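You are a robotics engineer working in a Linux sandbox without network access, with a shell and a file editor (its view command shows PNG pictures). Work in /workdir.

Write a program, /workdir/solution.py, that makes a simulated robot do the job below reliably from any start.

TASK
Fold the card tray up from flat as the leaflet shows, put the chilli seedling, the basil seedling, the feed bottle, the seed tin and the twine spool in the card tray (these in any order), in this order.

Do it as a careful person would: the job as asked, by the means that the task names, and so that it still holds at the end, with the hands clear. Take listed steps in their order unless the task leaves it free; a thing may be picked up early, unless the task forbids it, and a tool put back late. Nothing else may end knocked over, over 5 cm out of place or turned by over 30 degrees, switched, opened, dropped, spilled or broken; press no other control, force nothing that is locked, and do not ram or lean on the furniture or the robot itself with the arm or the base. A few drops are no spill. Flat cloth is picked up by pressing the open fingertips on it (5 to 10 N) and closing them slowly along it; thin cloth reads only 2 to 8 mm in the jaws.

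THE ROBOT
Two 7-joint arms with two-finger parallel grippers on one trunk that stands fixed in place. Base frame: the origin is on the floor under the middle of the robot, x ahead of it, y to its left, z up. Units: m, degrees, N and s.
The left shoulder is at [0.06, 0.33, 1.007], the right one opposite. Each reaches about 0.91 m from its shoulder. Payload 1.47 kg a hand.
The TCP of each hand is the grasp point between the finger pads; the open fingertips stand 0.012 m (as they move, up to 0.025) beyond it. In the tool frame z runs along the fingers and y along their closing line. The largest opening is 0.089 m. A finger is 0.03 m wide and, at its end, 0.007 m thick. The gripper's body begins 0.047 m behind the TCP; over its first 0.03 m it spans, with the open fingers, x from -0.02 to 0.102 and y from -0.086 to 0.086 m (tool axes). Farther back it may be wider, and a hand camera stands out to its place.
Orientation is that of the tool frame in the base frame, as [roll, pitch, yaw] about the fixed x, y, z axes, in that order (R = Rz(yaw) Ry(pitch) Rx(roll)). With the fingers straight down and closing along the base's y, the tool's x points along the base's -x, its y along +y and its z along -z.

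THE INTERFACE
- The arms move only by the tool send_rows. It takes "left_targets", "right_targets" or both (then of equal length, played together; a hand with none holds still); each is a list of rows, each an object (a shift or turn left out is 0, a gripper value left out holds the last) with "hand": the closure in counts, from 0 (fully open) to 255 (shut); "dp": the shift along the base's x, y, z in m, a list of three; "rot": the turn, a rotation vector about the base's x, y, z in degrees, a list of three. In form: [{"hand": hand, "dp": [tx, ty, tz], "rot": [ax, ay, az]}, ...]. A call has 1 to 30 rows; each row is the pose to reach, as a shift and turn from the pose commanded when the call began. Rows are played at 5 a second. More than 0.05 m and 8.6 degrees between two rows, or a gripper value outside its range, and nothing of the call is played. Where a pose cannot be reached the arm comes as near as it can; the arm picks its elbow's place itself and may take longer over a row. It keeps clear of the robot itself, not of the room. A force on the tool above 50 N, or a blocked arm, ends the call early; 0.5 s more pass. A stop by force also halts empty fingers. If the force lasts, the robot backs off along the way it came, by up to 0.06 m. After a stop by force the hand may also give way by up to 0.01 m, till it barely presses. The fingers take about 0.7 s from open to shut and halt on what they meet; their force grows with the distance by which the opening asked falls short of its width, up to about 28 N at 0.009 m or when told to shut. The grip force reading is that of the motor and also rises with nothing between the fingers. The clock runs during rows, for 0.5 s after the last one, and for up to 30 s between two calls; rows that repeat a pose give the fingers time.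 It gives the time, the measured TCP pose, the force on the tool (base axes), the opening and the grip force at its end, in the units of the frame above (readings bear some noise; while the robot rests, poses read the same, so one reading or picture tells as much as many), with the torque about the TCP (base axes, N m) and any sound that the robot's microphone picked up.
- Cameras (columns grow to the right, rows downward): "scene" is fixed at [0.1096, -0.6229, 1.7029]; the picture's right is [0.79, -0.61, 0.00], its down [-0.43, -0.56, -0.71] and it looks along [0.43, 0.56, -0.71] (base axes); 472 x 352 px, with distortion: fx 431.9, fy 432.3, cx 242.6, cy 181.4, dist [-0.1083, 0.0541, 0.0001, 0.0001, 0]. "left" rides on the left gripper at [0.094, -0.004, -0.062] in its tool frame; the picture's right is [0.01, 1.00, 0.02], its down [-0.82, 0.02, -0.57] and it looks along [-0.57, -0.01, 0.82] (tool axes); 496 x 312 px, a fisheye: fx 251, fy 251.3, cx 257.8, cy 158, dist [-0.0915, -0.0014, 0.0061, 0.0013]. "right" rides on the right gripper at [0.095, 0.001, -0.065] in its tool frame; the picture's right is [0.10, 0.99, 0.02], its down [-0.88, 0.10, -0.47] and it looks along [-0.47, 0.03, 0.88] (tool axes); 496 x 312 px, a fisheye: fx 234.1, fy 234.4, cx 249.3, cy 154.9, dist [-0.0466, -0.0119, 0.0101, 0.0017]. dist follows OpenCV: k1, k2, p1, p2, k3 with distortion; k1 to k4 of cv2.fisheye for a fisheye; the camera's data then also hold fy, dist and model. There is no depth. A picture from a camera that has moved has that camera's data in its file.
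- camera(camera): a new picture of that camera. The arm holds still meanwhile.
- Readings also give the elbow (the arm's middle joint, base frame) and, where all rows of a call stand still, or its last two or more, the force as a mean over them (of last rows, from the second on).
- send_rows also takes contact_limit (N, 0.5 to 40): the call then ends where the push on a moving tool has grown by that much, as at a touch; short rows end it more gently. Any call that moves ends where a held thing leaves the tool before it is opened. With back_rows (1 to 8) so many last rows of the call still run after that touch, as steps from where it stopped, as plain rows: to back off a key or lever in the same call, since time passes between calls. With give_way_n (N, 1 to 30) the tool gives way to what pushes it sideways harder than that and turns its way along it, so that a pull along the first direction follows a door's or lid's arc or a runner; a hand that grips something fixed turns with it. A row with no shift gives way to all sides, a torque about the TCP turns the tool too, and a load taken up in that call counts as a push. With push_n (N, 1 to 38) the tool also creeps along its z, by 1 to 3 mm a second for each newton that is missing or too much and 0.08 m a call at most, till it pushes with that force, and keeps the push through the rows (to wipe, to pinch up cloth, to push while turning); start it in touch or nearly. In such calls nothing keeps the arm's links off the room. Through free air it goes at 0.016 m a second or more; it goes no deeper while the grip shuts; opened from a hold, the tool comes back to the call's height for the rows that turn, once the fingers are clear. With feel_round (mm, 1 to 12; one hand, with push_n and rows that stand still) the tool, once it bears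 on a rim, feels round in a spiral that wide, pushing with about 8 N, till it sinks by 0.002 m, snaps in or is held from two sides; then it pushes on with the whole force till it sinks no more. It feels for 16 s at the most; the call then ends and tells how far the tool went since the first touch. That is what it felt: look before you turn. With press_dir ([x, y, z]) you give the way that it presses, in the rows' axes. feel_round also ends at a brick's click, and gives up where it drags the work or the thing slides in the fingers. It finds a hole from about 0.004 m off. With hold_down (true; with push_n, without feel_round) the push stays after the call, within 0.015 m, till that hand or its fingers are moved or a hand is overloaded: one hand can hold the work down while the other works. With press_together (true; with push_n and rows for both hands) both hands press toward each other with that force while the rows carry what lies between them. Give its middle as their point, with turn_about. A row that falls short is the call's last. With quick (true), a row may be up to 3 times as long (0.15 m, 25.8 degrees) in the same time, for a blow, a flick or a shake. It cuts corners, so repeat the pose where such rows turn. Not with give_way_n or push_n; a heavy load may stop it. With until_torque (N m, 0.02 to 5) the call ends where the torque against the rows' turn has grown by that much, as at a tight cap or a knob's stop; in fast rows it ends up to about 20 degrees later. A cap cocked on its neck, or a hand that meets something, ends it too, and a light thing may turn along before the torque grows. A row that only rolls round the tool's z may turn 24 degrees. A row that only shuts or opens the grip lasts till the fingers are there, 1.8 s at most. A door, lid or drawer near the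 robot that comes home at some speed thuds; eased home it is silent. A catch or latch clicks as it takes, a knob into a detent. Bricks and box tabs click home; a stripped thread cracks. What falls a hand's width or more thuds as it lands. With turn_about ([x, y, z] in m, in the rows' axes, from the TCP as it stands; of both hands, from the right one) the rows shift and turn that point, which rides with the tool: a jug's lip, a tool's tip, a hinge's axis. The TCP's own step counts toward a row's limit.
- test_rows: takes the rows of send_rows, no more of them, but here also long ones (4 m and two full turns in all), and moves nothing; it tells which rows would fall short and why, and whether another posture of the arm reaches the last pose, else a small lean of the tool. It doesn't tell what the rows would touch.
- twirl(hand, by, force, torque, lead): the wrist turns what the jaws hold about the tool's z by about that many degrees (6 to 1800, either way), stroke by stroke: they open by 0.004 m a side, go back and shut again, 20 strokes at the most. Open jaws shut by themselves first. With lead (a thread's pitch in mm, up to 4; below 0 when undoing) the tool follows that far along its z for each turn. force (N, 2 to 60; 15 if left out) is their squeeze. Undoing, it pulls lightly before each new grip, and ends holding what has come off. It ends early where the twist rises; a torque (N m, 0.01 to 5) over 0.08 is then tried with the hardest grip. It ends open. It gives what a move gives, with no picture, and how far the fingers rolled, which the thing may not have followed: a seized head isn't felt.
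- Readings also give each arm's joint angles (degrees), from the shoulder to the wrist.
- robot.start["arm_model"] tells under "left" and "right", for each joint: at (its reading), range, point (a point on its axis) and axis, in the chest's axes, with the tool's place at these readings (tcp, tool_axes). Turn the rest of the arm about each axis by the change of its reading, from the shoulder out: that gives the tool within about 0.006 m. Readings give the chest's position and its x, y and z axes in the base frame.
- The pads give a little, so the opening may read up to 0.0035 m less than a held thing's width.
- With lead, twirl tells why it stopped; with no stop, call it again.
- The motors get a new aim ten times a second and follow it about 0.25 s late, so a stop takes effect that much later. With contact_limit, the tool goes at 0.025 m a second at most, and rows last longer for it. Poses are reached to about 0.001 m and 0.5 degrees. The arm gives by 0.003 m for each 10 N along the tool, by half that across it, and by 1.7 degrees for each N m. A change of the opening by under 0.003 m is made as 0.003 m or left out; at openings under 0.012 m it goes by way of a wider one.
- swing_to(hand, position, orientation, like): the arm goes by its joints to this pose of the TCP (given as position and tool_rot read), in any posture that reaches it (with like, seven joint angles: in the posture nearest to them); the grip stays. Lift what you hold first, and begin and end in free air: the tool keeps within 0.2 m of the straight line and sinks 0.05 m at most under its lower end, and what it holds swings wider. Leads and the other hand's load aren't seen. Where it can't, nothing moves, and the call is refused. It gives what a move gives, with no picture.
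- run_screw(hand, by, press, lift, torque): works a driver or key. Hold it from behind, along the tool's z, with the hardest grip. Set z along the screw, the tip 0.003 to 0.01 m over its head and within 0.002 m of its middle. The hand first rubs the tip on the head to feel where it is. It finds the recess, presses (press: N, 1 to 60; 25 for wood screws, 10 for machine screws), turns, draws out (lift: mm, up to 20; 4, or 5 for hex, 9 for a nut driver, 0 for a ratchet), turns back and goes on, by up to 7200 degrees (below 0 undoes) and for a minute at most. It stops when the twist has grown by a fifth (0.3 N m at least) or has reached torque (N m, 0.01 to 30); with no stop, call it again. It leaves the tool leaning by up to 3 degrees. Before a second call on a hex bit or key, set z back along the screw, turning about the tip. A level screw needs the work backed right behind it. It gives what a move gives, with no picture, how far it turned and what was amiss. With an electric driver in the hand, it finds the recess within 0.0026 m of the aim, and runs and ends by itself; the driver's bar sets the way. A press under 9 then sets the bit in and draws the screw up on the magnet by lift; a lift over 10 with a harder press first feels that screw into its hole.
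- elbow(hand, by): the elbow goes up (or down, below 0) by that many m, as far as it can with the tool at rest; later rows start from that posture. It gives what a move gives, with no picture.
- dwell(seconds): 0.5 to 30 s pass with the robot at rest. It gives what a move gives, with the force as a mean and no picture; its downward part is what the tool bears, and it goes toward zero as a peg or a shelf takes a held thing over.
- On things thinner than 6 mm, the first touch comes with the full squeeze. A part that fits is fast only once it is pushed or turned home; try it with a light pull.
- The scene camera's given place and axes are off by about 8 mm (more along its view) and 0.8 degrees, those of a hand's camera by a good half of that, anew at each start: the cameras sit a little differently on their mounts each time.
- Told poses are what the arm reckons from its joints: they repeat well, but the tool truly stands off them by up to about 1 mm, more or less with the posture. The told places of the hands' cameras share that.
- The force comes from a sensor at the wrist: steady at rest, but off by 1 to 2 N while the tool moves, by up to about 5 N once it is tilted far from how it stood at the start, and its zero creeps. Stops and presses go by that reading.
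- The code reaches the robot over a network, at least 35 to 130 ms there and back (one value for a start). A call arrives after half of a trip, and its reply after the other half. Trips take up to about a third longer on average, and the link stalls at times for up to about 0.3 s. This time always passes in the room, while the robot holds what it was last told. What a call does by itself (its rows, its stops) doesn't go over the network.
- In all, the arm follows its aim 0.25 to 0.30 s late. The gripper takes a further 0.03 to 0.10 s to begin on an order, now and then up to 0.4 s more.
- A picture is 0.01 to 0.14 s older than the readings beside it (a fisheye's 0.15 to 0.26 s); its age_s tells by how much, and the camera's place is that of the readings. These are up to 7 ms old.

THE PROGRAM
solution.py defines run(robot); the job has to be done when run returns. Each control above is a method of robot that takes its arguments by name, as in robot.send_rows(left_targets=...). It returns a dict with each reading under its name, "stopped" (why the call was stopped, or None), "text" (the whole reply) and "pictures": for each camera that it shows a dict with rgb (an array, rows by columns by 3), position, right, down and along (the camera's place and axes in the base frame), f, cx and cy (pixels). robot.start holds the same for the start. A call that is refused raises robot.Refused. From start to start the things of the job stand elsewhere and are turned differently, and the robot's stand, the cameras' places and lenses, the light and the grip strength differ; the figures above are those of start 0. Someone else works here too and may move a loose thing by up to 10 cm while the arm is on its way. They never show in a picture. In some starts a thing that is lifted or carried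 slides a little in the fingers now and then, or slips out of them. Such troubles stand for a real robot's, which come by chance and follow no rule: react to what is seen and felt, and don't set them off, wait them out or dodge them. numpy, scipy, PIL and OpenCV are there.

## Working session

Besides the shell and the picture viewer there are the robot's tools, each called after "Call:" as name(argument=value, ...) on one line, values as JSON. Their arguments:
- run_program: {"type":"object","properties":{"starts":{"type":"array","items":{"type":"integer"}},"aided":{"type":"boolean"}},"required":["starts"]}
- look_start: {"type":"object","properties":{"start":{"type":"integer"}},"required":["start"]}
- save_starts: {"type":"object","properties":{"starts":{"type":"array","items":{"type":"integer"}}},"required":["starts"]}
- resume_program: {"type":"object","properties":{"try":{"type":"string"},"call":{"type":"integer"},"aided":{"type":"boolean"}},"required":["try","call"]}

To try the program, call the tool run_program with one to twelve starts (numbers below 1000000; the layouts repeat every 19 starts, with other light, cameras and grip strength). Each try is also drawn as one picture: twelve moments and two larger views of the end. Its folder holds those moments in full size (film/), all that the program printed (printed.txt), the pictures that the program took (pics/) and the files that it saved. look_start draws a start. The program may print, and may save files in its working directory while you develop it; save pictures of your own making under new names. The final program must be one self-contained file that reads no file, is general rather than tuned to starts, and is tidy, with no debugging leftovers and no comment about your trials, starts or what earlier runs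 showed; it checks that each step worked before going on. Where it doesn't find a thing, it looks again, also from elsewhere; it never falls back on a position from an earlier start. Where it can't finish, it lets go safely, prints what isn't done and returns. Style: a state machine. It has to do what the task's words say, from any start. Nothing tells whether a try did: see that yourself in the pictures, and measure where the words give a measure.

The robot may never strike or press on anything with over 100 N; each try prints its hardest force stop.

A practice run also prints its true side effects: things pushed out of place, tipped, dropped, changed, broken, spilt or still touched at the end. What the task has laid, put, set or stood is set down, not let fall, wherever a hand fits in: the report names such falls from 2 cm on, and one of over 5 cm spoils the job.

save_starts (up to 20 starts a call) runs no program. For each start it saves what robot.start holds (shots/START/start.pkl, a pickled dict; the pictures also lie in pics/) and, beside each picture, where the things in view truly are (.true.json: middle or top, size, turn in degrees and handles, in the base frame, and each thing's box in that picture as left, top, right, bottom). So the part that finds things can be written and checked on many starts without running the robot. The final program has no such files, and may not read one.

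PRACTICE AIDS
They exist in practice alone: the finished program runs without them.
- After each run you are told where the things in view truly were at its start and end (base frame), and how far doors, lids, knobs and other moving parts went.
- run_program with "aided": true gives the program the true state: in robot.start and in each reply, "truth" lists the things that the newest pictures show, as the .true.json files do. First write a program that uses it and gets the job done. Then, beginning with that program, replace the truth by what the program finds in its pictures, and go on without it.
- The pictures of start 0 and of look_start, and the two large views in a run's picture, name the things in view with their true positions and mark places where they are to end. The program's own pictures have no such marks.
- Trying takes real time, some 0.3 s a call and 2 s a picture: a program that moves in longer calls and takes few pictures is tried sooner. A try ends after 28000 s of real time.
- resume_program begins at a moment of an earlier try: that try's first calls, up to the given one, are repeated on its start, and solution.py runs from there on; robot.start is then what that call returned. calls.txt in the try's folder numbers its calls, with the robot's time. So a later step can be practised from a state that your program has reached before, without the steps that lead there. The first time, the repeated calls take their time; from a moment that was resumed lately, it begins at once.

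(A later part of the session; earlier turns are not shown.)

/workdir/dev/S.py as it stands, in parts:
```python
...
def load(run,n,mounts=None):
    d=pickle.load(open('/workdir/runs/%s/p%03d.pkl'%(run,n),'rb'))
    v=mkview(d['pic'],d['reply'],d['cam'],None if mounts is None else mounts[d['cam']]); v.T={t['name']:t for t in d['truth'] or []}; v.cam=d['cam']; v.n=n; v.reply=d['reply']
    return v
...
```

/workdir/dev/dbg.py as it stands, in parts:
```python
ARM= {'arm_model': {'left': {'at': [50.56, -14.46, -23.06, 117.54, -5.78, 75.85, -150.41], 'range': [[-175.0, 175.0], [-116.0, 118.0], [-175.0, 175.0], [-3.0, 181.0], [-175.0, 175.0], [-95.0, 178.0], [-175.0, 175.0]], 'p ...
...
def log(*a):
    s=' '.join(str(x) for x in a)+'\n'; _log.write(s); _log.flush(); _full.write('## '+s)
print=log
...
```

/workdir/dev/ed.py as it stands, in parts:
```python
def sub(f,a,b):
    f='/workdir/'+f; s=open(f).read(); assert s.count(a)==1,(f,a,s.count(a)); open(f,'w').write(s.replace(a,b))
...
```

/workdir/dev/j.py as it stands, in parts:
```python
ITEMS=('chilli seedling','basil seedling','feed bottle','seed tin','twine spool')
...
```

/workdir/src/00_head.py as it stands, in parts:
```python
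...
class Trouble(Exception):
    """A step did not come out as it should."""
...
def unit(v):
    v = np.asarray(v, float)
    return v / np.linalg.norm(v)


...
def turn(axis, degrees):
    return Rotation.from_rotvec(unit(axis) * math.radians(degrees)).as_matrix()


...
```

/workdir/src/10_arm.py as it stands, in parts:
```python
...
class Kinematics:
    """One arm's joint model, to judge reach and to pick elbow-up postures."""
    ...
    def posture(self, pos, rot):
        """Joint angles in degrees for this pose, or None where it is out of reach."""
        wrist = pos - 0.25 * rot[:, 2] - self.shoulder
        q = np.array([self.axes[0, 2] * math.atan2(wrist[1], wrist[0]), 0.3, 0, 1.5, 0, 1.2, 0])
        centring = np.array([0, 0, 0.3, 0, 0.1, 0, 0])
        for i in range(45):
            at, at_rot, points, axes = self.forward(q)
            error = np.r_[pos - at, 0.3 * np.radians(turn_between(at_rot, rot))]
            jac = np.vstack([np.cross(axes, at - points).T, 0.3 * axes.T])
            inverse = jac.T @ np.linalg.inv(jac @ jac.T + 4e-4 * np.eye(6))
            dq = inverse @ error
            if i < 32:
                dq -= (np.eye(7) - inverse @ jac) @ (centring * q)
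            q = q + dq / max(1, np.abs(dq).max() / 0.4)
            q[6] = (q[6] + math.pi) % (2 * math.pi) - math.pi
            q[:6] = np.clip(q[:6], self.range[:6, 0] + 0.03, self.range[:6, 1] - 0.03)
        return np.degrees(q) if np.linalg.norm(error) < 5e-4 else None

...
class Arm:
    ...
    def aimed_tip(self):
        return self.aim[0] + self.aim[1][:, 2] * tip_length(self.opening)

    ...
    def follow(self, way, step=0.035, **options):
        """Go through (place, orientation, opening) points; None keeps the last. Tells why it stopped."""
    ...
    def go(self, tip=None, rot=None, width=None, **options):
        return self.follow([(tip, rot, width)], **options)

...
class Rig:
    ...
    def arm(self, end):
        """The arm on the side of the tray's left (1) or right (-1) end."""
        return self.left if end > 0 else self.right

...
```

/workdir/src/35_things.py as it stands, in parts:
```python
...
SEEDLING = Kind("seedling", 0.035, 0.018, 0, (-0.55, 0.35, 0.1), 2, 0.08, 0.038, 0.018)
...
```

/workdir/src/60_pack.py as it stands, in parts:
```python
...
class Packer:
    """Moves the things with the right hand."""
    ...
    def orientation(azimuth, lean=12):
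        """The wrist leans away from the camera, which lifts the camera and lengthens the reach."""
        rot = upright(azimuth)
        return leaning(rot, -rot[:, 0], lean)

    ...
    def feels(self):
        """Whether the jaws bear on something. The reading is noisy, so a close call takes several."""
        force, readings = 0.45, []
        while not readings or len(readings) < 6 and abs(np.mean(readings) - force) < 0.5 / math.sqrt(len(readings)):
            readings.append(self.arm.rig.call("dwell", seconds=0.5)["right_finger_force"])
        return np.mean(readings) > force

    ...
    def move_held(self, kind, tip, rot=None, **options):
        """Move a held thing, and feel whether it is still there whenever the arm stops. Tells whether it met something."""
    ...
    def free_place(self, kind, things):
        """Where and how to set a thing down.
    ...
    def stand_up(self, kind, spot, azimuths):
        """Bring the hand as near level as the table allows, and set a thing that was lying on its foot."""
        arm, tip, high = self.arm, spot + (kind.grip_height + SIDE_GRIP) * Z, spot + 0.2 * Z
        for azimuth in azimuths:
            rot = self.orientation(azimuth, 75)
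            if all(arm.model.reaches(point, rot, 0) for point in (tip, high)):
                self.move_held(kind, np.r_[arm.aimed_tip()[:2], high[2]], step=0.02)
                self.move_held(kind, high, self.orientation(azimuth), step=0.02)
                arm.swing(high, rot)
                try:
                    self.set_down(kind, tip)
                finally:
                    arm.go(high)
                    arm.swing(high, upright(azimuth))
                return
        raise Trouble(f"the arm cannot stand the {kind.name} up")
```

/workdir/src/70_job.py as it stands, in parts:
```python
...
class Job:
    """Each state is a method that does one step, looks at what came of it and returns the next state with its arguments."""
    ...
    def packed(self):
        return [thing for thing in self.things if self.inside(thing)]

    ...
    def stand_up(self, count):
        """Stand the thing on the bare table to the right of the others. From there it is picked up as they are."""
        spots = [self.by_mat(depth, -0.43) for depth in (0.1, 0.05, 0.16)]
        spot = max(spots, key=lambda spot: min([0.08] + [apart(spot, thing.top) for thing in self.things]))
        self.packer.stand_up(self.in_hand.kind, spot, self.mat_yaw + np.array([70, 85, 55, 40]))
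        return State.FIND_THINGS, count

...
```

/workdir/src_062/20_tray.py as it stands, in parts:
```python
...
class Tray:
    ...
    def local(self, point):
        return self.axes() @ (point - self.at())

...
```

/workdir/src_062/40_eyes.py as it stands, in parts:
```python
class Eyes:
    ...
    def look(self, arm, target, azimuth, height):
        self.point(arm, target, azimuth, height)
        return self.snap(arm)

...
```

View /workdir/v/o.png

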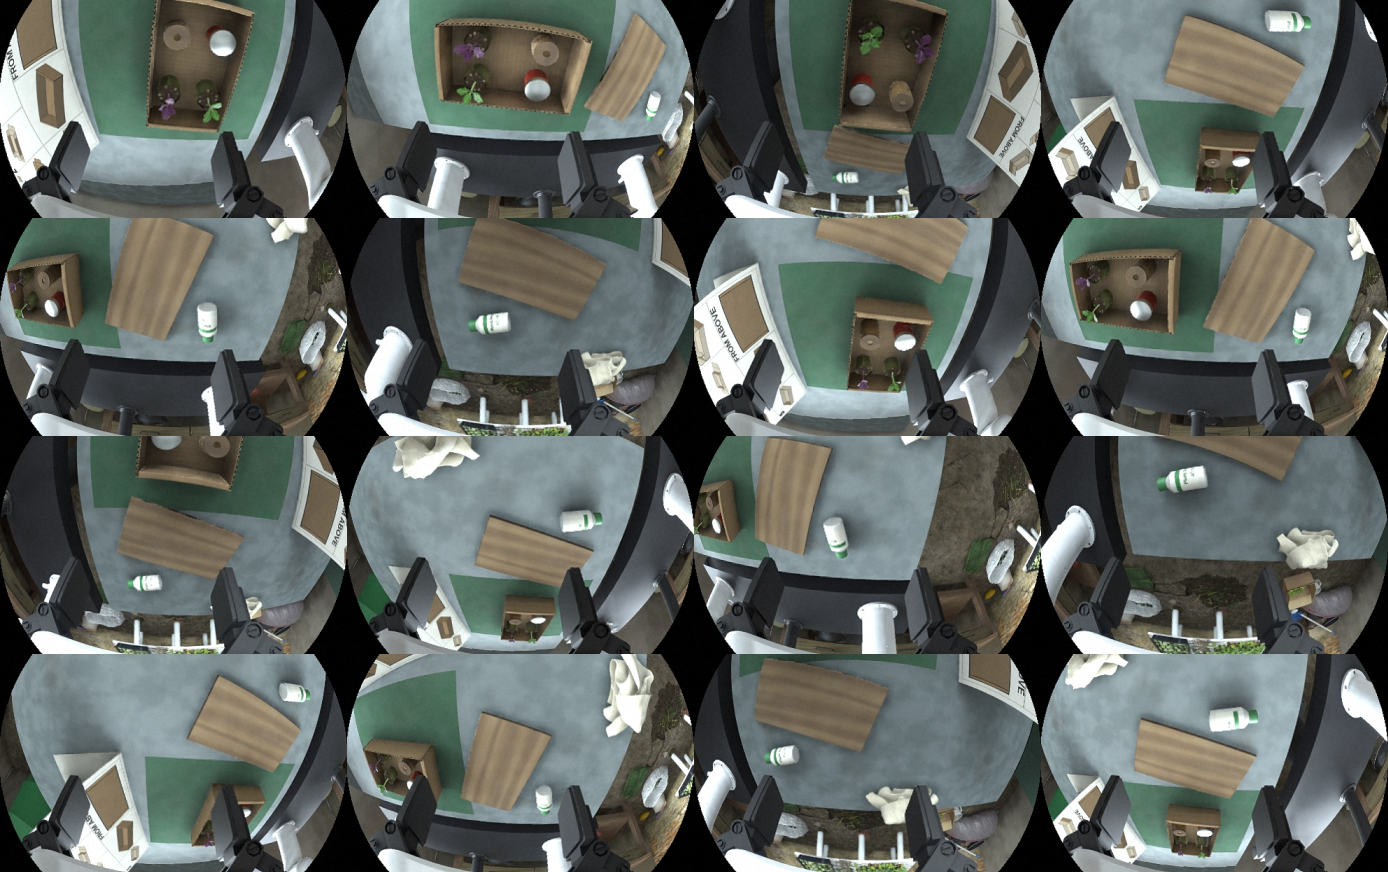

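```bash
cd /workdir; cat dev/fl; sed -E 's/bw=.*t[0-9]+ \[/[/; s/None None tNone//' runs/067_start684003/full.txt | awk '$1>=722 && $1<=745 || $1>=778 && $1<=794 || $1>=828 && $1<=846 || $1>=920 && $1<=936' | grep -v '^##' | cut -c1-190
```

```text
#!/bin/bash
# fl run from to : compact full log
awk -v a=$2 -v b=$3 '$1+0>=a && $1+0<=b && $2!="camera" && $2!="dwellx"' /workdir/runs/$1/full.txt | sed -E "s/send_rows //; s/'stops so far: [0-9]+',? ?//; s/; the commanded.*//; s/\[\]//; s/the force on the tool changed by as much as was asked/touch/; ${4:-s/q\[[^]]*\] //}" | cut -c1-200
722 send_rows right t=1414.3 p[ 0.3622 -0.2231  0.758 ] F[-0.2, -0.6, -0.7] w0.0396 g0.1 q[  73   -9  -56  159  -16   27 -154] | []
723 send_rows right t=1415.5 p[ 0.3622 -0.2231  0.7575] F[-0.2, -0.6, -0.7] w0.0343 g2.3 q[  73   -9  -56  159  -16   27 -154] | []
724 dwell right t=1416.6 p[ 0.3622 -0.2231  0.7575] F[-0.1, -0.6, -0.7] w0.0343 g1.5 q[  73   -9  -56  159  -16   27 -154] | []
725 send_rows right t=1417.4 p[ 0.3622 -0.2231  0.7577] F[-0.1, -0.8, -0.5] w0.0372 g0.1 q[  73   -9  -56  159  -16   27 -154] | []
726 send_rows right t=1418.5 p[ 0.3622 -0.2231  0.7576] F[-0.2, -0.8, -0.5] w0.0343 g4.4 q[  73   -9  -56  159  -16   27 -154] | []
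727 dwell right t=1419.5 p[ 0.3622 -0.2231  0.7576] F[-0.1, -0.9, -0.4] w0.0343 g5.0 q[  73   -9  -56  159  -16   27 -154] | []
728 send_rows right t=1421.1 p[ 0.3621 -0.2233  0.7778] F[-0.3, -0.6, -1.4] w0.0343 g5.2 q[  69  -15  -53  158  -21   33 -150] | []
729 dwell right t=1422.2 p[ 0.3622 -0.2232  0.7777] F[-0.1, -0.6, -1.3] w0.0343 g4.5 q[  69  -15  -53  158  -21   33 -150] | []
730 send_rows right t=1424.5 p[ 0.362  -0.223   0.8775] F[-0.6, -0.1, -1.1] w0.0343 g4.8 q[  63  -33  -42  151  -25   58 -144] | []
731 dwell right t=1425.5 p[ 0.362  -0.2228  0.8773] F[-0.2, -0.4, -1.2] w0.0343 g5.0 q[  63  -33  -42  151  -25   58 -144] | []
732 send_rows right t=1427.1 p[ 0.3617 -0.2235  0.9463] F[0.0, -0.3, -1.4] w0.0343 g4.2 q[  63  -38  -36  143  -22   71 -145] | []
733 dwell right t=1428.2 p[ 0.3618 -0.2236  0.946 ] F[0.0, -0.4, -1.3] w0.0343 g4.5 q[  63  -38  -36  143  -22   71 -145] | []
734 send_rows right t=1431.8 p[ 0.3575 -0.2839  0.9462] F[0.0, -0.1, -1.0] w0.0343 g4.4 q[ 29 -44 -25 152  -7  62 -57] | []
735 dwell right t=1432.9 p[ 0.3576 -0.2838  0.9464] F[0.0, -0.2, -0.9] w0.0343 g4.1 q[ 29 -44 -25 152  -7  63 -57] | []
736 swing_to right t=1435.7 p[ 0.3574 -0.2835  0.9466] F[-0.4, -0.6, -1.0] w0.0343 g4.6 q[ -40  -16   -5  159   62   91 -146] | []
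737 send_rows right t=1442.3 p[ 0.3564 -0.2836  0.8279] F[-0.5, -0.6, -1.2] w0.0343 g5.2 q[ -38   11   -4  156   67   81 -168] | []
738 send_rows right t=1444.3 p[ 0.3565 -0.2836  0.8004] F[-0.1, -1.1, -1.4] w0.0343 g4.6 q[ -38   17   -4  154   68   79 -172] | []
739 dwell right t=1445.4 p[ 0.3564 -0.2836  0.8006] F[-0.2, -1.0, -1.4] w0.0343 g4.8 q[ -38   17   -4  154   68   79 -172] | []
740 send_rows right t=1448.6 p[ 0.3568 -0.2834  0.7791] F[-0.5, -0.8, -1.1] w0.0341 g4.7 q[ -39   23   -2  152   69   78 -175] | ["stopped in row 13 (right hand): the force on the tool chang
741 dwell right t=1449.7 p[ 0.3563 -0.2839  0.7788] F[-0.3, -0.6, -1.4] w0.0341 g5.1 q[ -39   23   -2  152   69   78 -175] | []
742 send_rows right t=1451.1 p[ 0.3565 -0.2841  0.7791] F[-0.7, -0.6, -0.7] w0.0429 g0.0 q[ -39   23   -2  152   69   78 -175] | []
743 send_rows right t=1453.0 p[ 0.3561 -0.2835  0.8659] F[0.0, -0.6, -0.9] w0.0429 g0.0 q[ -39    1   -4  158   65   83 -161] | []
744 send_rows right t=1454.3 p[ 0.3561 -0.2843  0.946 ] F[-0.4, -0.7, -0.6] w0.0429 g0.2 q[ -40  -17   -5  159   62   90 -146] | []
745 swing_to right t=1456.8 p[ 0.3568 -0.2831  0.9457] F[-0.1, -0.2, -0.6] w0.0429 g0.0 q[  9 -34   0 147   0  67 -60] | []
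778 dwell right t=1518.9 p[ 0.3512 -0.2967  0.7718] F[-0.6, -0.8, -0.3] w0.0361 g0.1 q[ 12 -20  -9 175 -15  14  18] | []
779 dwell right t=1519.9 p[ 0.3512 -0.2967  0.7718] F[-0.7, -0.7, -0.2] w0.0361 g0.0 q[ 12 -20  -9 175 -15  14  18] | []
780 send_rows right t=1521.3 p[ 0.3511 -0.2967  0.7721] F[-0.7, -0.8, -0.2] w0.0392 g0.0 q[ 12 -20  -9 175 -15  14  18] | []
781 send_rows right t=1522.3 p[ 0.3512 -0.2967  0.7716] F[-0.5, -0.6, -0.2] w0.0343 g1.3 q[ 12 -20  -9 175 -15  14  18] | []
782 dwell right t=1523.4 p[ 0.3512 -0.2967  0.7716] F[-0.5, -0.6, -0.2] w0.0343 g0.7 q[ 12 -20  -9 175 -15  14  18] | []
783 dwell right t=1524.5 p[ 0.3512 -0.2967  0.7716] F[-0.5, -0.7, -0.1] w0.0343 g1.1 q[ 12 -20  -9 175 -15  14  18] | []
784 send_rows right t=1525.8 p[ 0.3512 -0.2967  0.7719] F[-0.5, -0.9, -0.2] w0.0376 g0.2 q[ 12 -20  -9 175 -15  14  18] | []
785 send_rows right t=1526.8 p[ 0.3513 -0.2967  0.7716] F[-0.5, -0.9, -0.1] w0.0343 g4.2 q[ 12 -20  -9 175 -15  14  18] | []
786 dwell right t=1527.9 p[ 0.3513 -0.2967  0.7716] F[-0.5, -0.7, -0.2] w0.0343 g4.3 q[ 12 -20  -9 175 -15  14  18] | []
787 send_rows right t=1529.5 p[ 0.3506 -0.2964  0.7919] F[-0.5, -0.4, -1.1] w0.0343 g4.8 q[ 13 -27  -9 174 -14  21  17] | []
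788 dwell right t=1530.6 p[ 0.3506 -0.2965  0.7917] F[-0.2, -0.3, -1.2] w0.0343 g3.9 q[ 13 -26  -9 174 -14  21  17] | []
789 send_rows right t=1532.5 p[ 0.35   -0.2965  0.8768] F[-0.5, -0.7, -1.1] w0.0343 g3.6 q[ 16 -44 -10 168 -12  45  16] | []
790 dwell right t=1533.7 p[ 0.35   -0.2966  0.8766] F[-0.2, -0.5, -1.0] w0.0343 g4.5 q[ 16 -44 -10 168 -12  45  16] | []
791 send_rows right t=1536.6 p[ 0.3899 -0.096   0.8768] F[-0.2, -0.5, -0.4] w0.0323 g0.0 q[ 40 -16  -5 149  -1  35  -3] | ['heard: thud', 'stopped in row 11 (right hand): the held thing left
792 dwell right t=1537.7 p[ 0.3897 -0.0958  0.8769] F[-0.2, -0.2, -0.6] w0.0323 g0.1 q[ 40 -16  -5 149  -1  36  -3] | []
793 dwell right t=1538.8 p[ 0.3897 -0.0958  0.8769] F[-0.2, -0.3, -0.5] w0.0323 g0.2 q[ 40 -16  -5 149  -1  36  -3] | []
794 dwell right t=1539.8 p[ 0.3897 -0.0958  0.8769] F[-0.1, -0.4, -0.6] w0.0323 g0.0 q[ 40 -16  -5 149  -1  36  -3] | []
828 send_rows right t=1610.0 p[ 0.3803 -0.144   0.7801] F[-0.5, -0.6, -0.6] w0.0367 g0.2 q[ 21  -6  10 158 -18  18  47] | []
829 dwell right t=1611.1 p[ 0.3803 -0.144   0.7801] F[-0.4, -0.7, -0.6] w0.0367 g0.0 q[ 21  -6  10 158 -18  18  47] | []
830 dwell right t=1612.1 p[ 0.3803 -0.1441  0.7801] F[-0.4, -0.7, -0.6] w0.0367 g0.0 q[ 21  -6  10 158 -18  18  47] | []
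831 send_rows right t=1613.2 p[ 0.3803 -0.1443  0.7793] F[-0.4, -0.7, -0.5] w0.0407 g0.1 q[ 21  -6  10 158 -18  17  48] | []
832 send_rows right t=1614.2 p[ 0.3805 -0.144   0.7799] F[-0.5, -0.7, -0.8] w0.0361 g0.0 q[ 21  -6  10 158 -18  18  47] | []
833 dwell right t=1615.2 p[ 0.3804 -0.1441  0.7798] F[-0.3, -0.6, -0.6] w0.0361 g0.1 q[ 21  -6  10 158 -18  18  47] | []
834 dwell right t=1616.3 p[ 0.3804 -0.1441  0.7798] F[-0.4, -0.6, -0.7] w0.0361 g0.0 q[ 21  -6  10 158 -18  18  47] | []
835 send_rows right t=1617.7 p[ 0.3803 -0.1444  0.7793] F[-0.5, -0.5, -0.4] w0.0387 g0.0 q[ 21  -6  10 158 -18  17  48] | []
836 send_rows right t=1619.5 p[ 0.3806 -0.1441  0.7796] F[-0.3, -0.3, -0.5] w0.0348 g2.8 q[ 21  -6  10 158 -18  17  48] | ['stopped in row 1 (right hand): the held thing left the tool; the c
837 dwell right t=1620.6 p[ 0.3806 -0.1441  0.7796] F[-0.2, -0.1, -0.6] w0.0348 g3.4 q[ 21  -6  10 158 -18  17  48] | []
838 send_rows right t=1622.0 p[ 0.3805 -0.1441  0.7798] F[-0.3, -0.4, -0.5] w0.0376 g0.0 q[ 21  -6  10 158 -18  17  48] | []
839 send_rows right t=1623.0 p[ 0.3806 -0.1441  0.7797] F[-0.2, -0.4, -0.2] w0.0348 g6.5 q[ 21  -6  10 158 -18  17  47] | []
840 dwell right t=1624.0 p[ 0.3806 -0.1441  0.7797] F[-0.3, -0.3, -0.3] w0.0348 g6.6 q[ 21  -6  10 158 -18  17  47] | []
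841 send_rows right t=1625.6 p[ 0.3796 -0.1437  0.8001] F[-0.4, -0.2, -1.0] w0.0348 g7.1 q[ 23 -10   9 158 -13  22  44] | []
842 dwell right t=1626.7 p[ 0.3797 -0.1436  0.7999] F[-0.4, -0.2, -1.0] w0.0348 g6.6 q[ 23 -10   9 158 -13  22  44] | []
843 send_rows right t=1628.5 p[ 0.3793 -0.1443  0.8769] F[0.0, -0.6, -0.4] w0.0317 g0.1 q[ 26 -22   7 154  -6  38  37] | ['stopped in row 6 (right hand): the held thing left the tool; the co
844 dwell right t=1629.5 p[ 0.3795 -0.1443  0.8772] F[-0.6, -0.5, -0.4] w0.0317 g0.0 q[ 26 -22   7 154  -6  38  37] | []
845 dwell right t=1630.6 p[ 0.3795 -0.1442  0.8773] F[-0.7, -0.5, -0.4] w0.0317 g0.1 q[ 26 -22   7 154  -6  38  37] | []
846 send_rows right t=1631.8 p[ 0.3794 -0.1443  0.8773] F[-0.5, -0.4, -0.1] w0.0429 g0.0 q[ 26 -22   7 154  -6  38  37] | []
920 dwell right t=1809.3 p[ 0.3774 -0.2022  0.7567] F[0.0, -0.5, 0.1] w0.0343 g1.1 q[  0  -2  22 155   1  26 111] | []
921 send_rows right t=1810.7 p[ 0.3774 -0.2022  0.7569] F[-0.1, -0.6, 0.2] w0.0372 g0.1 q[  0  -2  22 155   1  26 111] | []
922 send_rows right t=1811.7 p[ 0.3774 -0.2022  0.7567] F[-0.1, -0.5, 0.1] w0.0341 g4.3 q[  0  -2  22 155   1  26 111] | []
923 dwell right t=1812.8 p[ 0.3774 -0.2022  0.7567] F[0.1, -0.6, 0.1] w0.0341 g3.2 q[  0  -2  22 155   1  26 111] | []
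924 send_rows right t=1814.4 p[ 0.3773 -0.2018  0.7772] F[-0.2, -0.6, -0.9] w0.0341 g4.2 q[  1  -6  22 155   4  31 109] | []
925 dwell right t=1815.5 p[ 0.3773 -0.2017  0.7771] F[0.0, -0.6, -0.9] w0.0341 g4.3 q[  1  -6  22 155   4  31 109] | []
926 send_rows right t=1817.5 p[ 0.3774 -0.2024  0.8774] F[-0.2, -0.4, -0.3] w0.0341 g4.2 q[  2 -21  19 148   8  52 105] | []
927 dwell right t=1818.5 p[ 0.3773 -0.2024  0.8769] F[-0.3, -0.5, -0.3] w0.0341 g4.7 q[  2 -21  19 148   8  52 105] | []
928 send_rows right t=1820.0 p[ 0.3773 -0.2027  0.9464] F[-0.4, -0.4, -0.4] w0.0341 g4.3 q[  4 -26  16 140   7  65 105] | []
929 dwell right t=1821.0 p[ 0.3773 -0.2025  0.946 ] F[-0.4, -0.4, -0.3] w0.0341 g4.3 q[  4 -26  16 140   7  65 105] | []
930 send_rows right t=1825.7 p[ 0.3571 -0.2835  0.9456] F[-0.2, -0.3, -0.8] w0.0341 g4.8 q[ 36 -46 -30 152 -12  63 -52] | []
931 dwell right t=1826.7 p[ 0.3567 -0.2838  0.9454] F[-0.5, -0.2, -0.7] w0.0341 g4.4 q[ 35 -46 -30 152 -12  64 -52] | []
932 swing_to right t=1829.3 p[ 0.319 -0.263  0.925] F[-0.5, -0.9, 0.2] w0.0323 g0.0 q[ -26  -25  -13  162   50   83 -140] | ['heard: thud', 'stopped (right hand): the held thing left the too
933 send_rows right t=1835.9 p[ 0.353  -0.2827  0.8123] F[-0.4, -0.9, -0.2] w0.0323 g0.0 q[ -22    6  -12  154   61   74 -161] | []
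934 send_rows right t=1837.2 p[ 0.357  -0.2837  0.8005] F[-0.6, -0.7, 0.0] w0.0323 g0.0 q[ -22    9  -12  152   62   73 -163] | []
935 dwell right t=1838.2 p[ 0.3569 -0.2837  0.8006] F[-0.6, -0.9, 0.0] w0.0323 g0.0 q[ -22    9  -12  152   62   73 -163] | []
936 dwell right t=1839.3 p[ 0.3569 -0.2838  0.8006] F[-0.6, -0.8, 0.0] w0.0323 g0.0 q[ -22    9  -12  152   62   73 -163] | []
```

```bash
cd /workdir; grep -h "pick(" runs/06[12]_*/log.txt | awk '{print $4,$5,$NF}' | sed -E 's/ w0[0-9.]+//' | sort | awk '{k=$1; a[k]=a[k]" "$NF} END{for(k in a) print k,a[k]}' | cut -c1-400; ls runs/062_start684003 | grep -v pkl; cat > dev/x4.py <<'EOF'
_co=Packer.close_on
def close_on(self,kind):
    if kind is SEEDLING: return _co(self,kind)
    self.arm.carrying=True; self.arm.go(width=kind.width-0.01,step=0.004); self.feels()
Packer.close_on=close_on
EOF
dev/mk dev/saved.py dev/x4.py dev/j.py
```

```text
seedling  1.0N 1.0N 1.0N 1.0N 1.0N 1.1N 1.1N 1.1N 1.1N 1.1N 1.1N 1.1N 1.2N 1.2N 1.2N 1.2N 1.2N 1.3N 1.3N 1.3N 1.3N 1.4N 1.4N 1.4N 1.4N 1.4N 1.5N 1.5N 1.5N 1.5N 1.6N 1.6N 1.6N 1.7N 1.7N 1.8N 1.8N 1.8N 1.9N 1.9N 2.0N 2.1N 2.5N 3.8N
twine  14.4N 15.9N 17.2N 17.4N 17.4N 17.5N 17.6N 17.6N 17.7N 17.8N 17.8N 17.9N 17.9N 17.9N 18.0N 18.0N 18.1N 18.2N 18.3N 18.5N 3.7N 5.9N
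seed  15.3N 15.7N 16.1N 16.4N 16.6N 17.1N 17.1N 17.6N 17.6N 17.8N 17.8N 18.0N 18.0N 18.0N 18.0N 18.1N 18.1N 18.2N 18.3N 18.5N 18.9N 5.3N 6.0N
feed  0.1N 10.3N 10.4N 3.8N 4.3N 4.7N 4.7N 6.0N 6.3N 6.3N 6.5N 6.5N 6.6N 6.7N 7.1N 7.3N 7.3N 7.5N 7.7N 7.8N 8.2N 8.3N
calls.txt
film
film.png
full.txt
log.txt
pics
printed.txt
solution.py
```

Call:
resume_program(try="062_start684003", call=651, aided=true)

```text
start 684003: the program ran to its end; ended at 1636 s after 170 calls; force stops 0; side effects: none; picture: runs/068_start684003/film.png
truly, at the start (base frame, m): card tray middle [0.437, 0.192, 0.748], turned -134.0 degrees; chilli seedling middle [0.375, -0.056, 0.795], turned -22.0 degrees; card tray inside top [0.44, 0.189, 0.749], turned -134.0 degrees; basil seedling middle [0.385, -0.135, 0.795], turned -145.0 degrees; feed bottle middle [0.53, -0.12, 0.793], turned -110.0 degrees; seed tin middle [0.439, -0.091, 0.776], turned -68.0 degrees; twine spool middle [0.454, -0.157, 0.78], turned 176.0 degrees; card tray left front ear middle [0.467, 0.354, 0.748], turned to 0.0 degrees (shut 90.0, open 0.0); card tray left outer wall middle [0.533, 0.291, 0.748], turned to 0.0 degrees (shut 90.0, open 0.0); card tray front wall middle [0.371, 0.256, 0.748], turned to 0.0 degrees (shut 90.0, open 0.0); card tray left wall top middle [0.554, 0.312, 0.748], turned to 0.0 degrees (shut 90.0, open 0.0); card tray left inner wall middle [0.574, 0.333, 0.748], turned to 0.0 degrees (shut 90.0, open 0.0); parts board middle [0.431, -0.117, 0.75], turned -108.0 degrees; card tray left back ear middle [0.598, 0.227, 0.748], turned to 0.0 degrees (shut 90.0, open 0.0); card tray back wall middle [0.503, 0.128, 0.748], turned to 0.0 degrees (shut 90.0, open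 0.0); card tray right front ear middle [0.276, 0.156, 0.748], turned to 0.0 degrees (shut 90.0, open 0.0)
truly, at the end (base frame, m): card tray middle [0.435, 0.138, 0.748], turned -95.0 degrees; chilli seedling middle [0.406, 0.191, 0.79], turned -27.0 degrees; card tray inside top [0.439, 0.138, 0.749], turned -95.0 degrees; basil seedling middle [0.473, 0.186, 0.79], turned 169.0 degrees; feed bottle middle [0.435, 0.141, 0.788], turned 161.0 degrees; seed tin middle [0.397, 0.09, 0.771], turned -54.0 degrees; twine spool middle [0.464, 0.084, 0.775], turned 170.0 degrees; parts board middle [0.431, -0.117, 0.75], turned -108.0 degrees; card tray left wall top middle [0.444, 0.246, 0.801], turned to 89.6 degrees (shut 90.0, open 0.0); card tray right wall top middle [0.426, 0.03, 0.801], turned to 88.9 degrees (shut 90.0, open 0.0); card tray left outer wall middle [0.445, 0.25, 0.775], turned to 89.5 degrees (shut 90.0, open 0.0); card tray left inner wall middle [0.444, 0.243, 0.775], turned to 89.6 degrees (shut 90.0, open 0.0); card tray right outer wall middle [0.426, 0.027, 0.775], turned to 89.5 degrees (shut 90.0, open 0.0); seed cloth middle [0.634, -0.351, 0.771], its own corners [[0.535, -0.33, 0.76], [0.609, -0.359, 0.747], [0.727, -0.37, 0.747], [0.627, -0.311, 0.785]], 14% lying open; card tray right inner wall middle [0.426, 0.034, 0.775], turned to 90.3 degrees (shut 90.0, open 0.0); card tray front wall middle [0.369, 0.144, 0.775], turned to 89.4 degrees (shut 90.0, open 0.0)
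truly, parts that move: card tray left front ear turns from 90 (shut) to 0 (open) degrees: 0 at the start, 0 to 89.6 on the way, 89.6 at the end; card tray left outer wall turns from 90 (shut) to 0 (open) degrees: 0 at the start, 0 to 89.5 on the way, 89.5 at the end; card tray front wall turns from 90 (shut) to 0 (open) degrees: 0 at the start, 0 to 89.4 on the way, 89.4 at the end; card tray left wall top turns from 90 (shut) to 0 (open) degrees: 0 at the start, 0 to 89.6 on the way, 89.6 at the end; card tray left inner wall turns from 90 (shut) to 0 (open) degrees: 0 at the start, 0 to 89.6 on the way, 89.6 at the end; card tray left back ear turns from 90 (shut) to 0 (open) degrees: 0 at the start, 0 to 89.6 on the way, 89.6 at the end; card tray back wall turns from 90 (shut) to 0 (open) degrees: 0 at the start, 0 to 89.4 on the way, 89.4 at the end; card tray right front ear turns from 90 (shut) to 0 (open) degrees: 0 at the start, 0 to 0 on the way, 0 at the end
```

```bash
cd /workdir; cut -c1-200 runs/068_start684003/log.txt | head -40
```

```text
[651] 1389s find_things(4,) ool1.00 ing1.00 tin1.00 ing1.00 tle0.25
[706] 1409s pick(4,) feed bottle w0.0337 26.4N
[715] 1441s stand_up(4,) e-0.3,0.1,-0.1 fw=90 bw=90 row=90 low=90 rwt=88 lwt=88 riw=92 liw=92 rfe=95 lfe=95(90) rbe=95 lbe=95(90) s0.98
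[729] 1480s find_things(4,) ool1.00 ing1.00 tin1.00 ing1.00 tle0.42
[750] 1505s pick(4,) feed bottle w0.0337 26.3N
  [762] right ['heard: thud', 'stopped in row 14 (right hand): the held thing left the tool; the commanded pose is now the measured one']
[761] 1513s put(4,) 
While putting a thing in the tray: the feed bottle is not in the jaws
[768] 1529s find_tray() e-0.4,-0.4,-0.0 s0.98
[772] 1564s find_things(4,) ool1.00 ing1.00 tin1.00 ing1.00 tle0.77
[791] 1590s pick(4,) feed bottle w0.0337 26.7N
[802] 1608s put(4,) 
[810] 1626s find_things(5,) ool1.00 ing1.00 tin1.00 ing1.00 tle1.00
The tray is folded.
seed tin: 1 of 1 seen standing in the tray.
feed bottle: 1 of 1 seen standing in the tray.
seedling: 2 of 2 seen standing in the tray.
twine spool: 1 of 1 seen standing in the tray.
```

```bash
cd /workdir; cat > dev/t35.py <<'EOF'
from t14 import *
exec(open('/workdir/dev/dbg.py').readline())
K=Kinematics(ARM,'right'); seen=set()
for d in sorted(glob.glob('/workdir/runs/06[12]_*')):
    lay=int(d.split('start')[-1])%19
    if lay in seen: continue
    seen.add(lay); e,yaw,_=pickle.load(open(sorted(glob.glob(d+'/j*.pkl'))[-1],'rb'))['mat']
    for depth in (0.15,):
        spot=e+turn(Z,yaw)@[depth,-0.43,0]; out=[]
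        for a in (25,40,55,70,85,100):
            Q=[K.posture(spot+h*Z-Packer.orientation(yaw+a,75)[:,2]*.025,Packer.orientation(yaw+a,75)) for h in (0.03,0.17)]
            out.append('   --  ' if any(q is None for q in Q) else '%3.0f j%d '%(lambda m:(m.min(),m.min(0).argmin()+1))(np.minimum(np.array(Q)-np.degrees(K.range[:,0]),np.degrees(K.range[:,1])-Q)))
        print('%2d'%lay,spot[:2].round(2),'%4.0f'%yaw,*out)
EOF
python3 dev/t35.py
```

```text
17 [ 0.61 -0.32]   11   5 j7   14 j7   23 j7   30 j7   35 j7   35 j2 
 4 [ 0.43 -0.25]    5    --    -2 j7   -1 j7    6 j7   12 j7   16 j7 
 0 [ 0.51 -0.28]  -14    --    -3 j7   -1 j7    6 j7   13 j7   19 j7 
 1 [ 0.47 -0.28]  -13    --      --    -5 j7    2 j7   10 j7   15 j7 
 2 [ 0.4  -0.29]   -3    --     3 j4   -5 j7    2 j7    8 j7   12 j7 
 5 [ 0.44 -0.29]  -14    --      --    -2 j7   -0 j7    7 j7   13 j7 
 6 [ 0.55 -0.33]   12   2 j7    9 j7   17 j7   24 j7   28 j7   30 j7 
 7 [ 0.41 -0.28]   -1    --    -1 j7   -2 j7    4 j7   10 j7   14 j7 
10 [ 0.4  -0.31]   -2    --     1 j7   -3 j7    4 j7    9 j7   13 j7 
11 [ 0.48 -0.28]  -10    --    -1 j7   -3 j7    5 j7   12 j7   17 j7 
12 [ 0.47 -0.28]    6  -1 j7   -3 j7    5 j7   12 j7   17 j7   20 j7 
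13 [ 0.42 -0.25]    4    --    -0 j7   -2 j7    5 j7   11 j7   15 j7 
14 [ 0.41 -0.27]    0    --     1 j7   -3 j7    4 j7   10 j7   14 j7 
15 [ 0.43 -0.29]  -15    --      --    -1 j7   -1 j7    6 j7   11 j7 
16 [ 0.39 -0.29]   -9    --      --     0 j7   -2 j7    4 j7    9 j7 
18 [ 0.57 -0.29]    6  -2 j7    6 j7   14 j7   22 j7   28 j7   32 j7 
 3 [ 0.41 -0.28]   -1    --    -0 j7   -3 j7    4 j7   10 j7   13 j7 
 8 [ 0.54 -0.3 ]    9  -1 j7    6 j7   14 j7   21 j7   26 j7   29 j7 
 9 [ 0.47 -0.3 ]  -11    --    -3 j7   -1 j7    6 j7   13 j7   18 j7 
```

```bash
cd /workdir/dev && python3 - <<'EOF'
from ed import *
sub('src/10_arm.py','''if np.linalg.norm(error) < 5e-4 else None''','''if np.linalg.norm(error) < 5e-4 and abs(q[6]) < self.range[6, 1] else None''')
F='src/70_job.py'
sub(F,'(0.1, 0.05, 0.16)','(0.13, 0.07, 0.17)')
sub(F,'[70, 85, 55, 40]','[90, 105, 75]')
F='src/60_pack.py'
sub(F,'spot + 0.2 * Z','spot + 0.17 * Z')
sub(F,'''                self.move_held(kind, np.r_[arm.aimed_tip()[:2], high[2]], step=0.02)
''','')
EOF
cat > x6.py <<'EOF'
_put=Job.put; _dropped=set()
def put(self,count):
    rng=np.random.default_rng(int(abs(self.tray['x'])*1e7)+count); th=self.in_hand; arm=self.rig.right
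    if count not in _dropped and len(_dropped)<3 and rng.random()<0.6:
        _dropped.add(count)
        tip,rot=self.packer.free_place(th.kind,self.packed()); a=arm.aimed_tip(); b=np.r_[tip[:2],a[2]]; f=rng.uniform(0.1,1); d=unit(b-a)
        arm.carrying=False; arm.follow([(a+f*(b-a)-0.02*d,None,None),(a+f*(b-a),None,th.kind.width+0.006),(a+f*(b-a)+0.03*d,None,None)],step=0.021)
        self.eyes.look(arm,np.r_[(a+f*(b-a))[:2],self.tray['z']],0,0.25)
        log('DROP',th.kind.name,[(n[:6],(self.tray.local(TR[n]['centre'])*1e3).round().tolist(),TR[n].get('tilt')) for n in ITEMS if th.kind.name in n or TR[n].get('tilt',0)>8])
        raise Trouble('dropped')
    return _put(self,count)
Job.put=put
_fin=Job.finish
def finish(self,s):
    _fin(self,s); log('END',[(n[:6],(self.tray.local(TR[n]['centre'])*1e3).round().tolist(),TR[n].get('tilt')) for n in ITEMS if TR[n].get('tilt',0)>5 or (np.abs(self.tray.local(TR[n]['centre']))>[0.06,0.1,0.05]).any()])
Job.finish=finish
EOF
cd /workdir; dev/mk dev/x6.py dev/j.py
```

```text
(no output)
```

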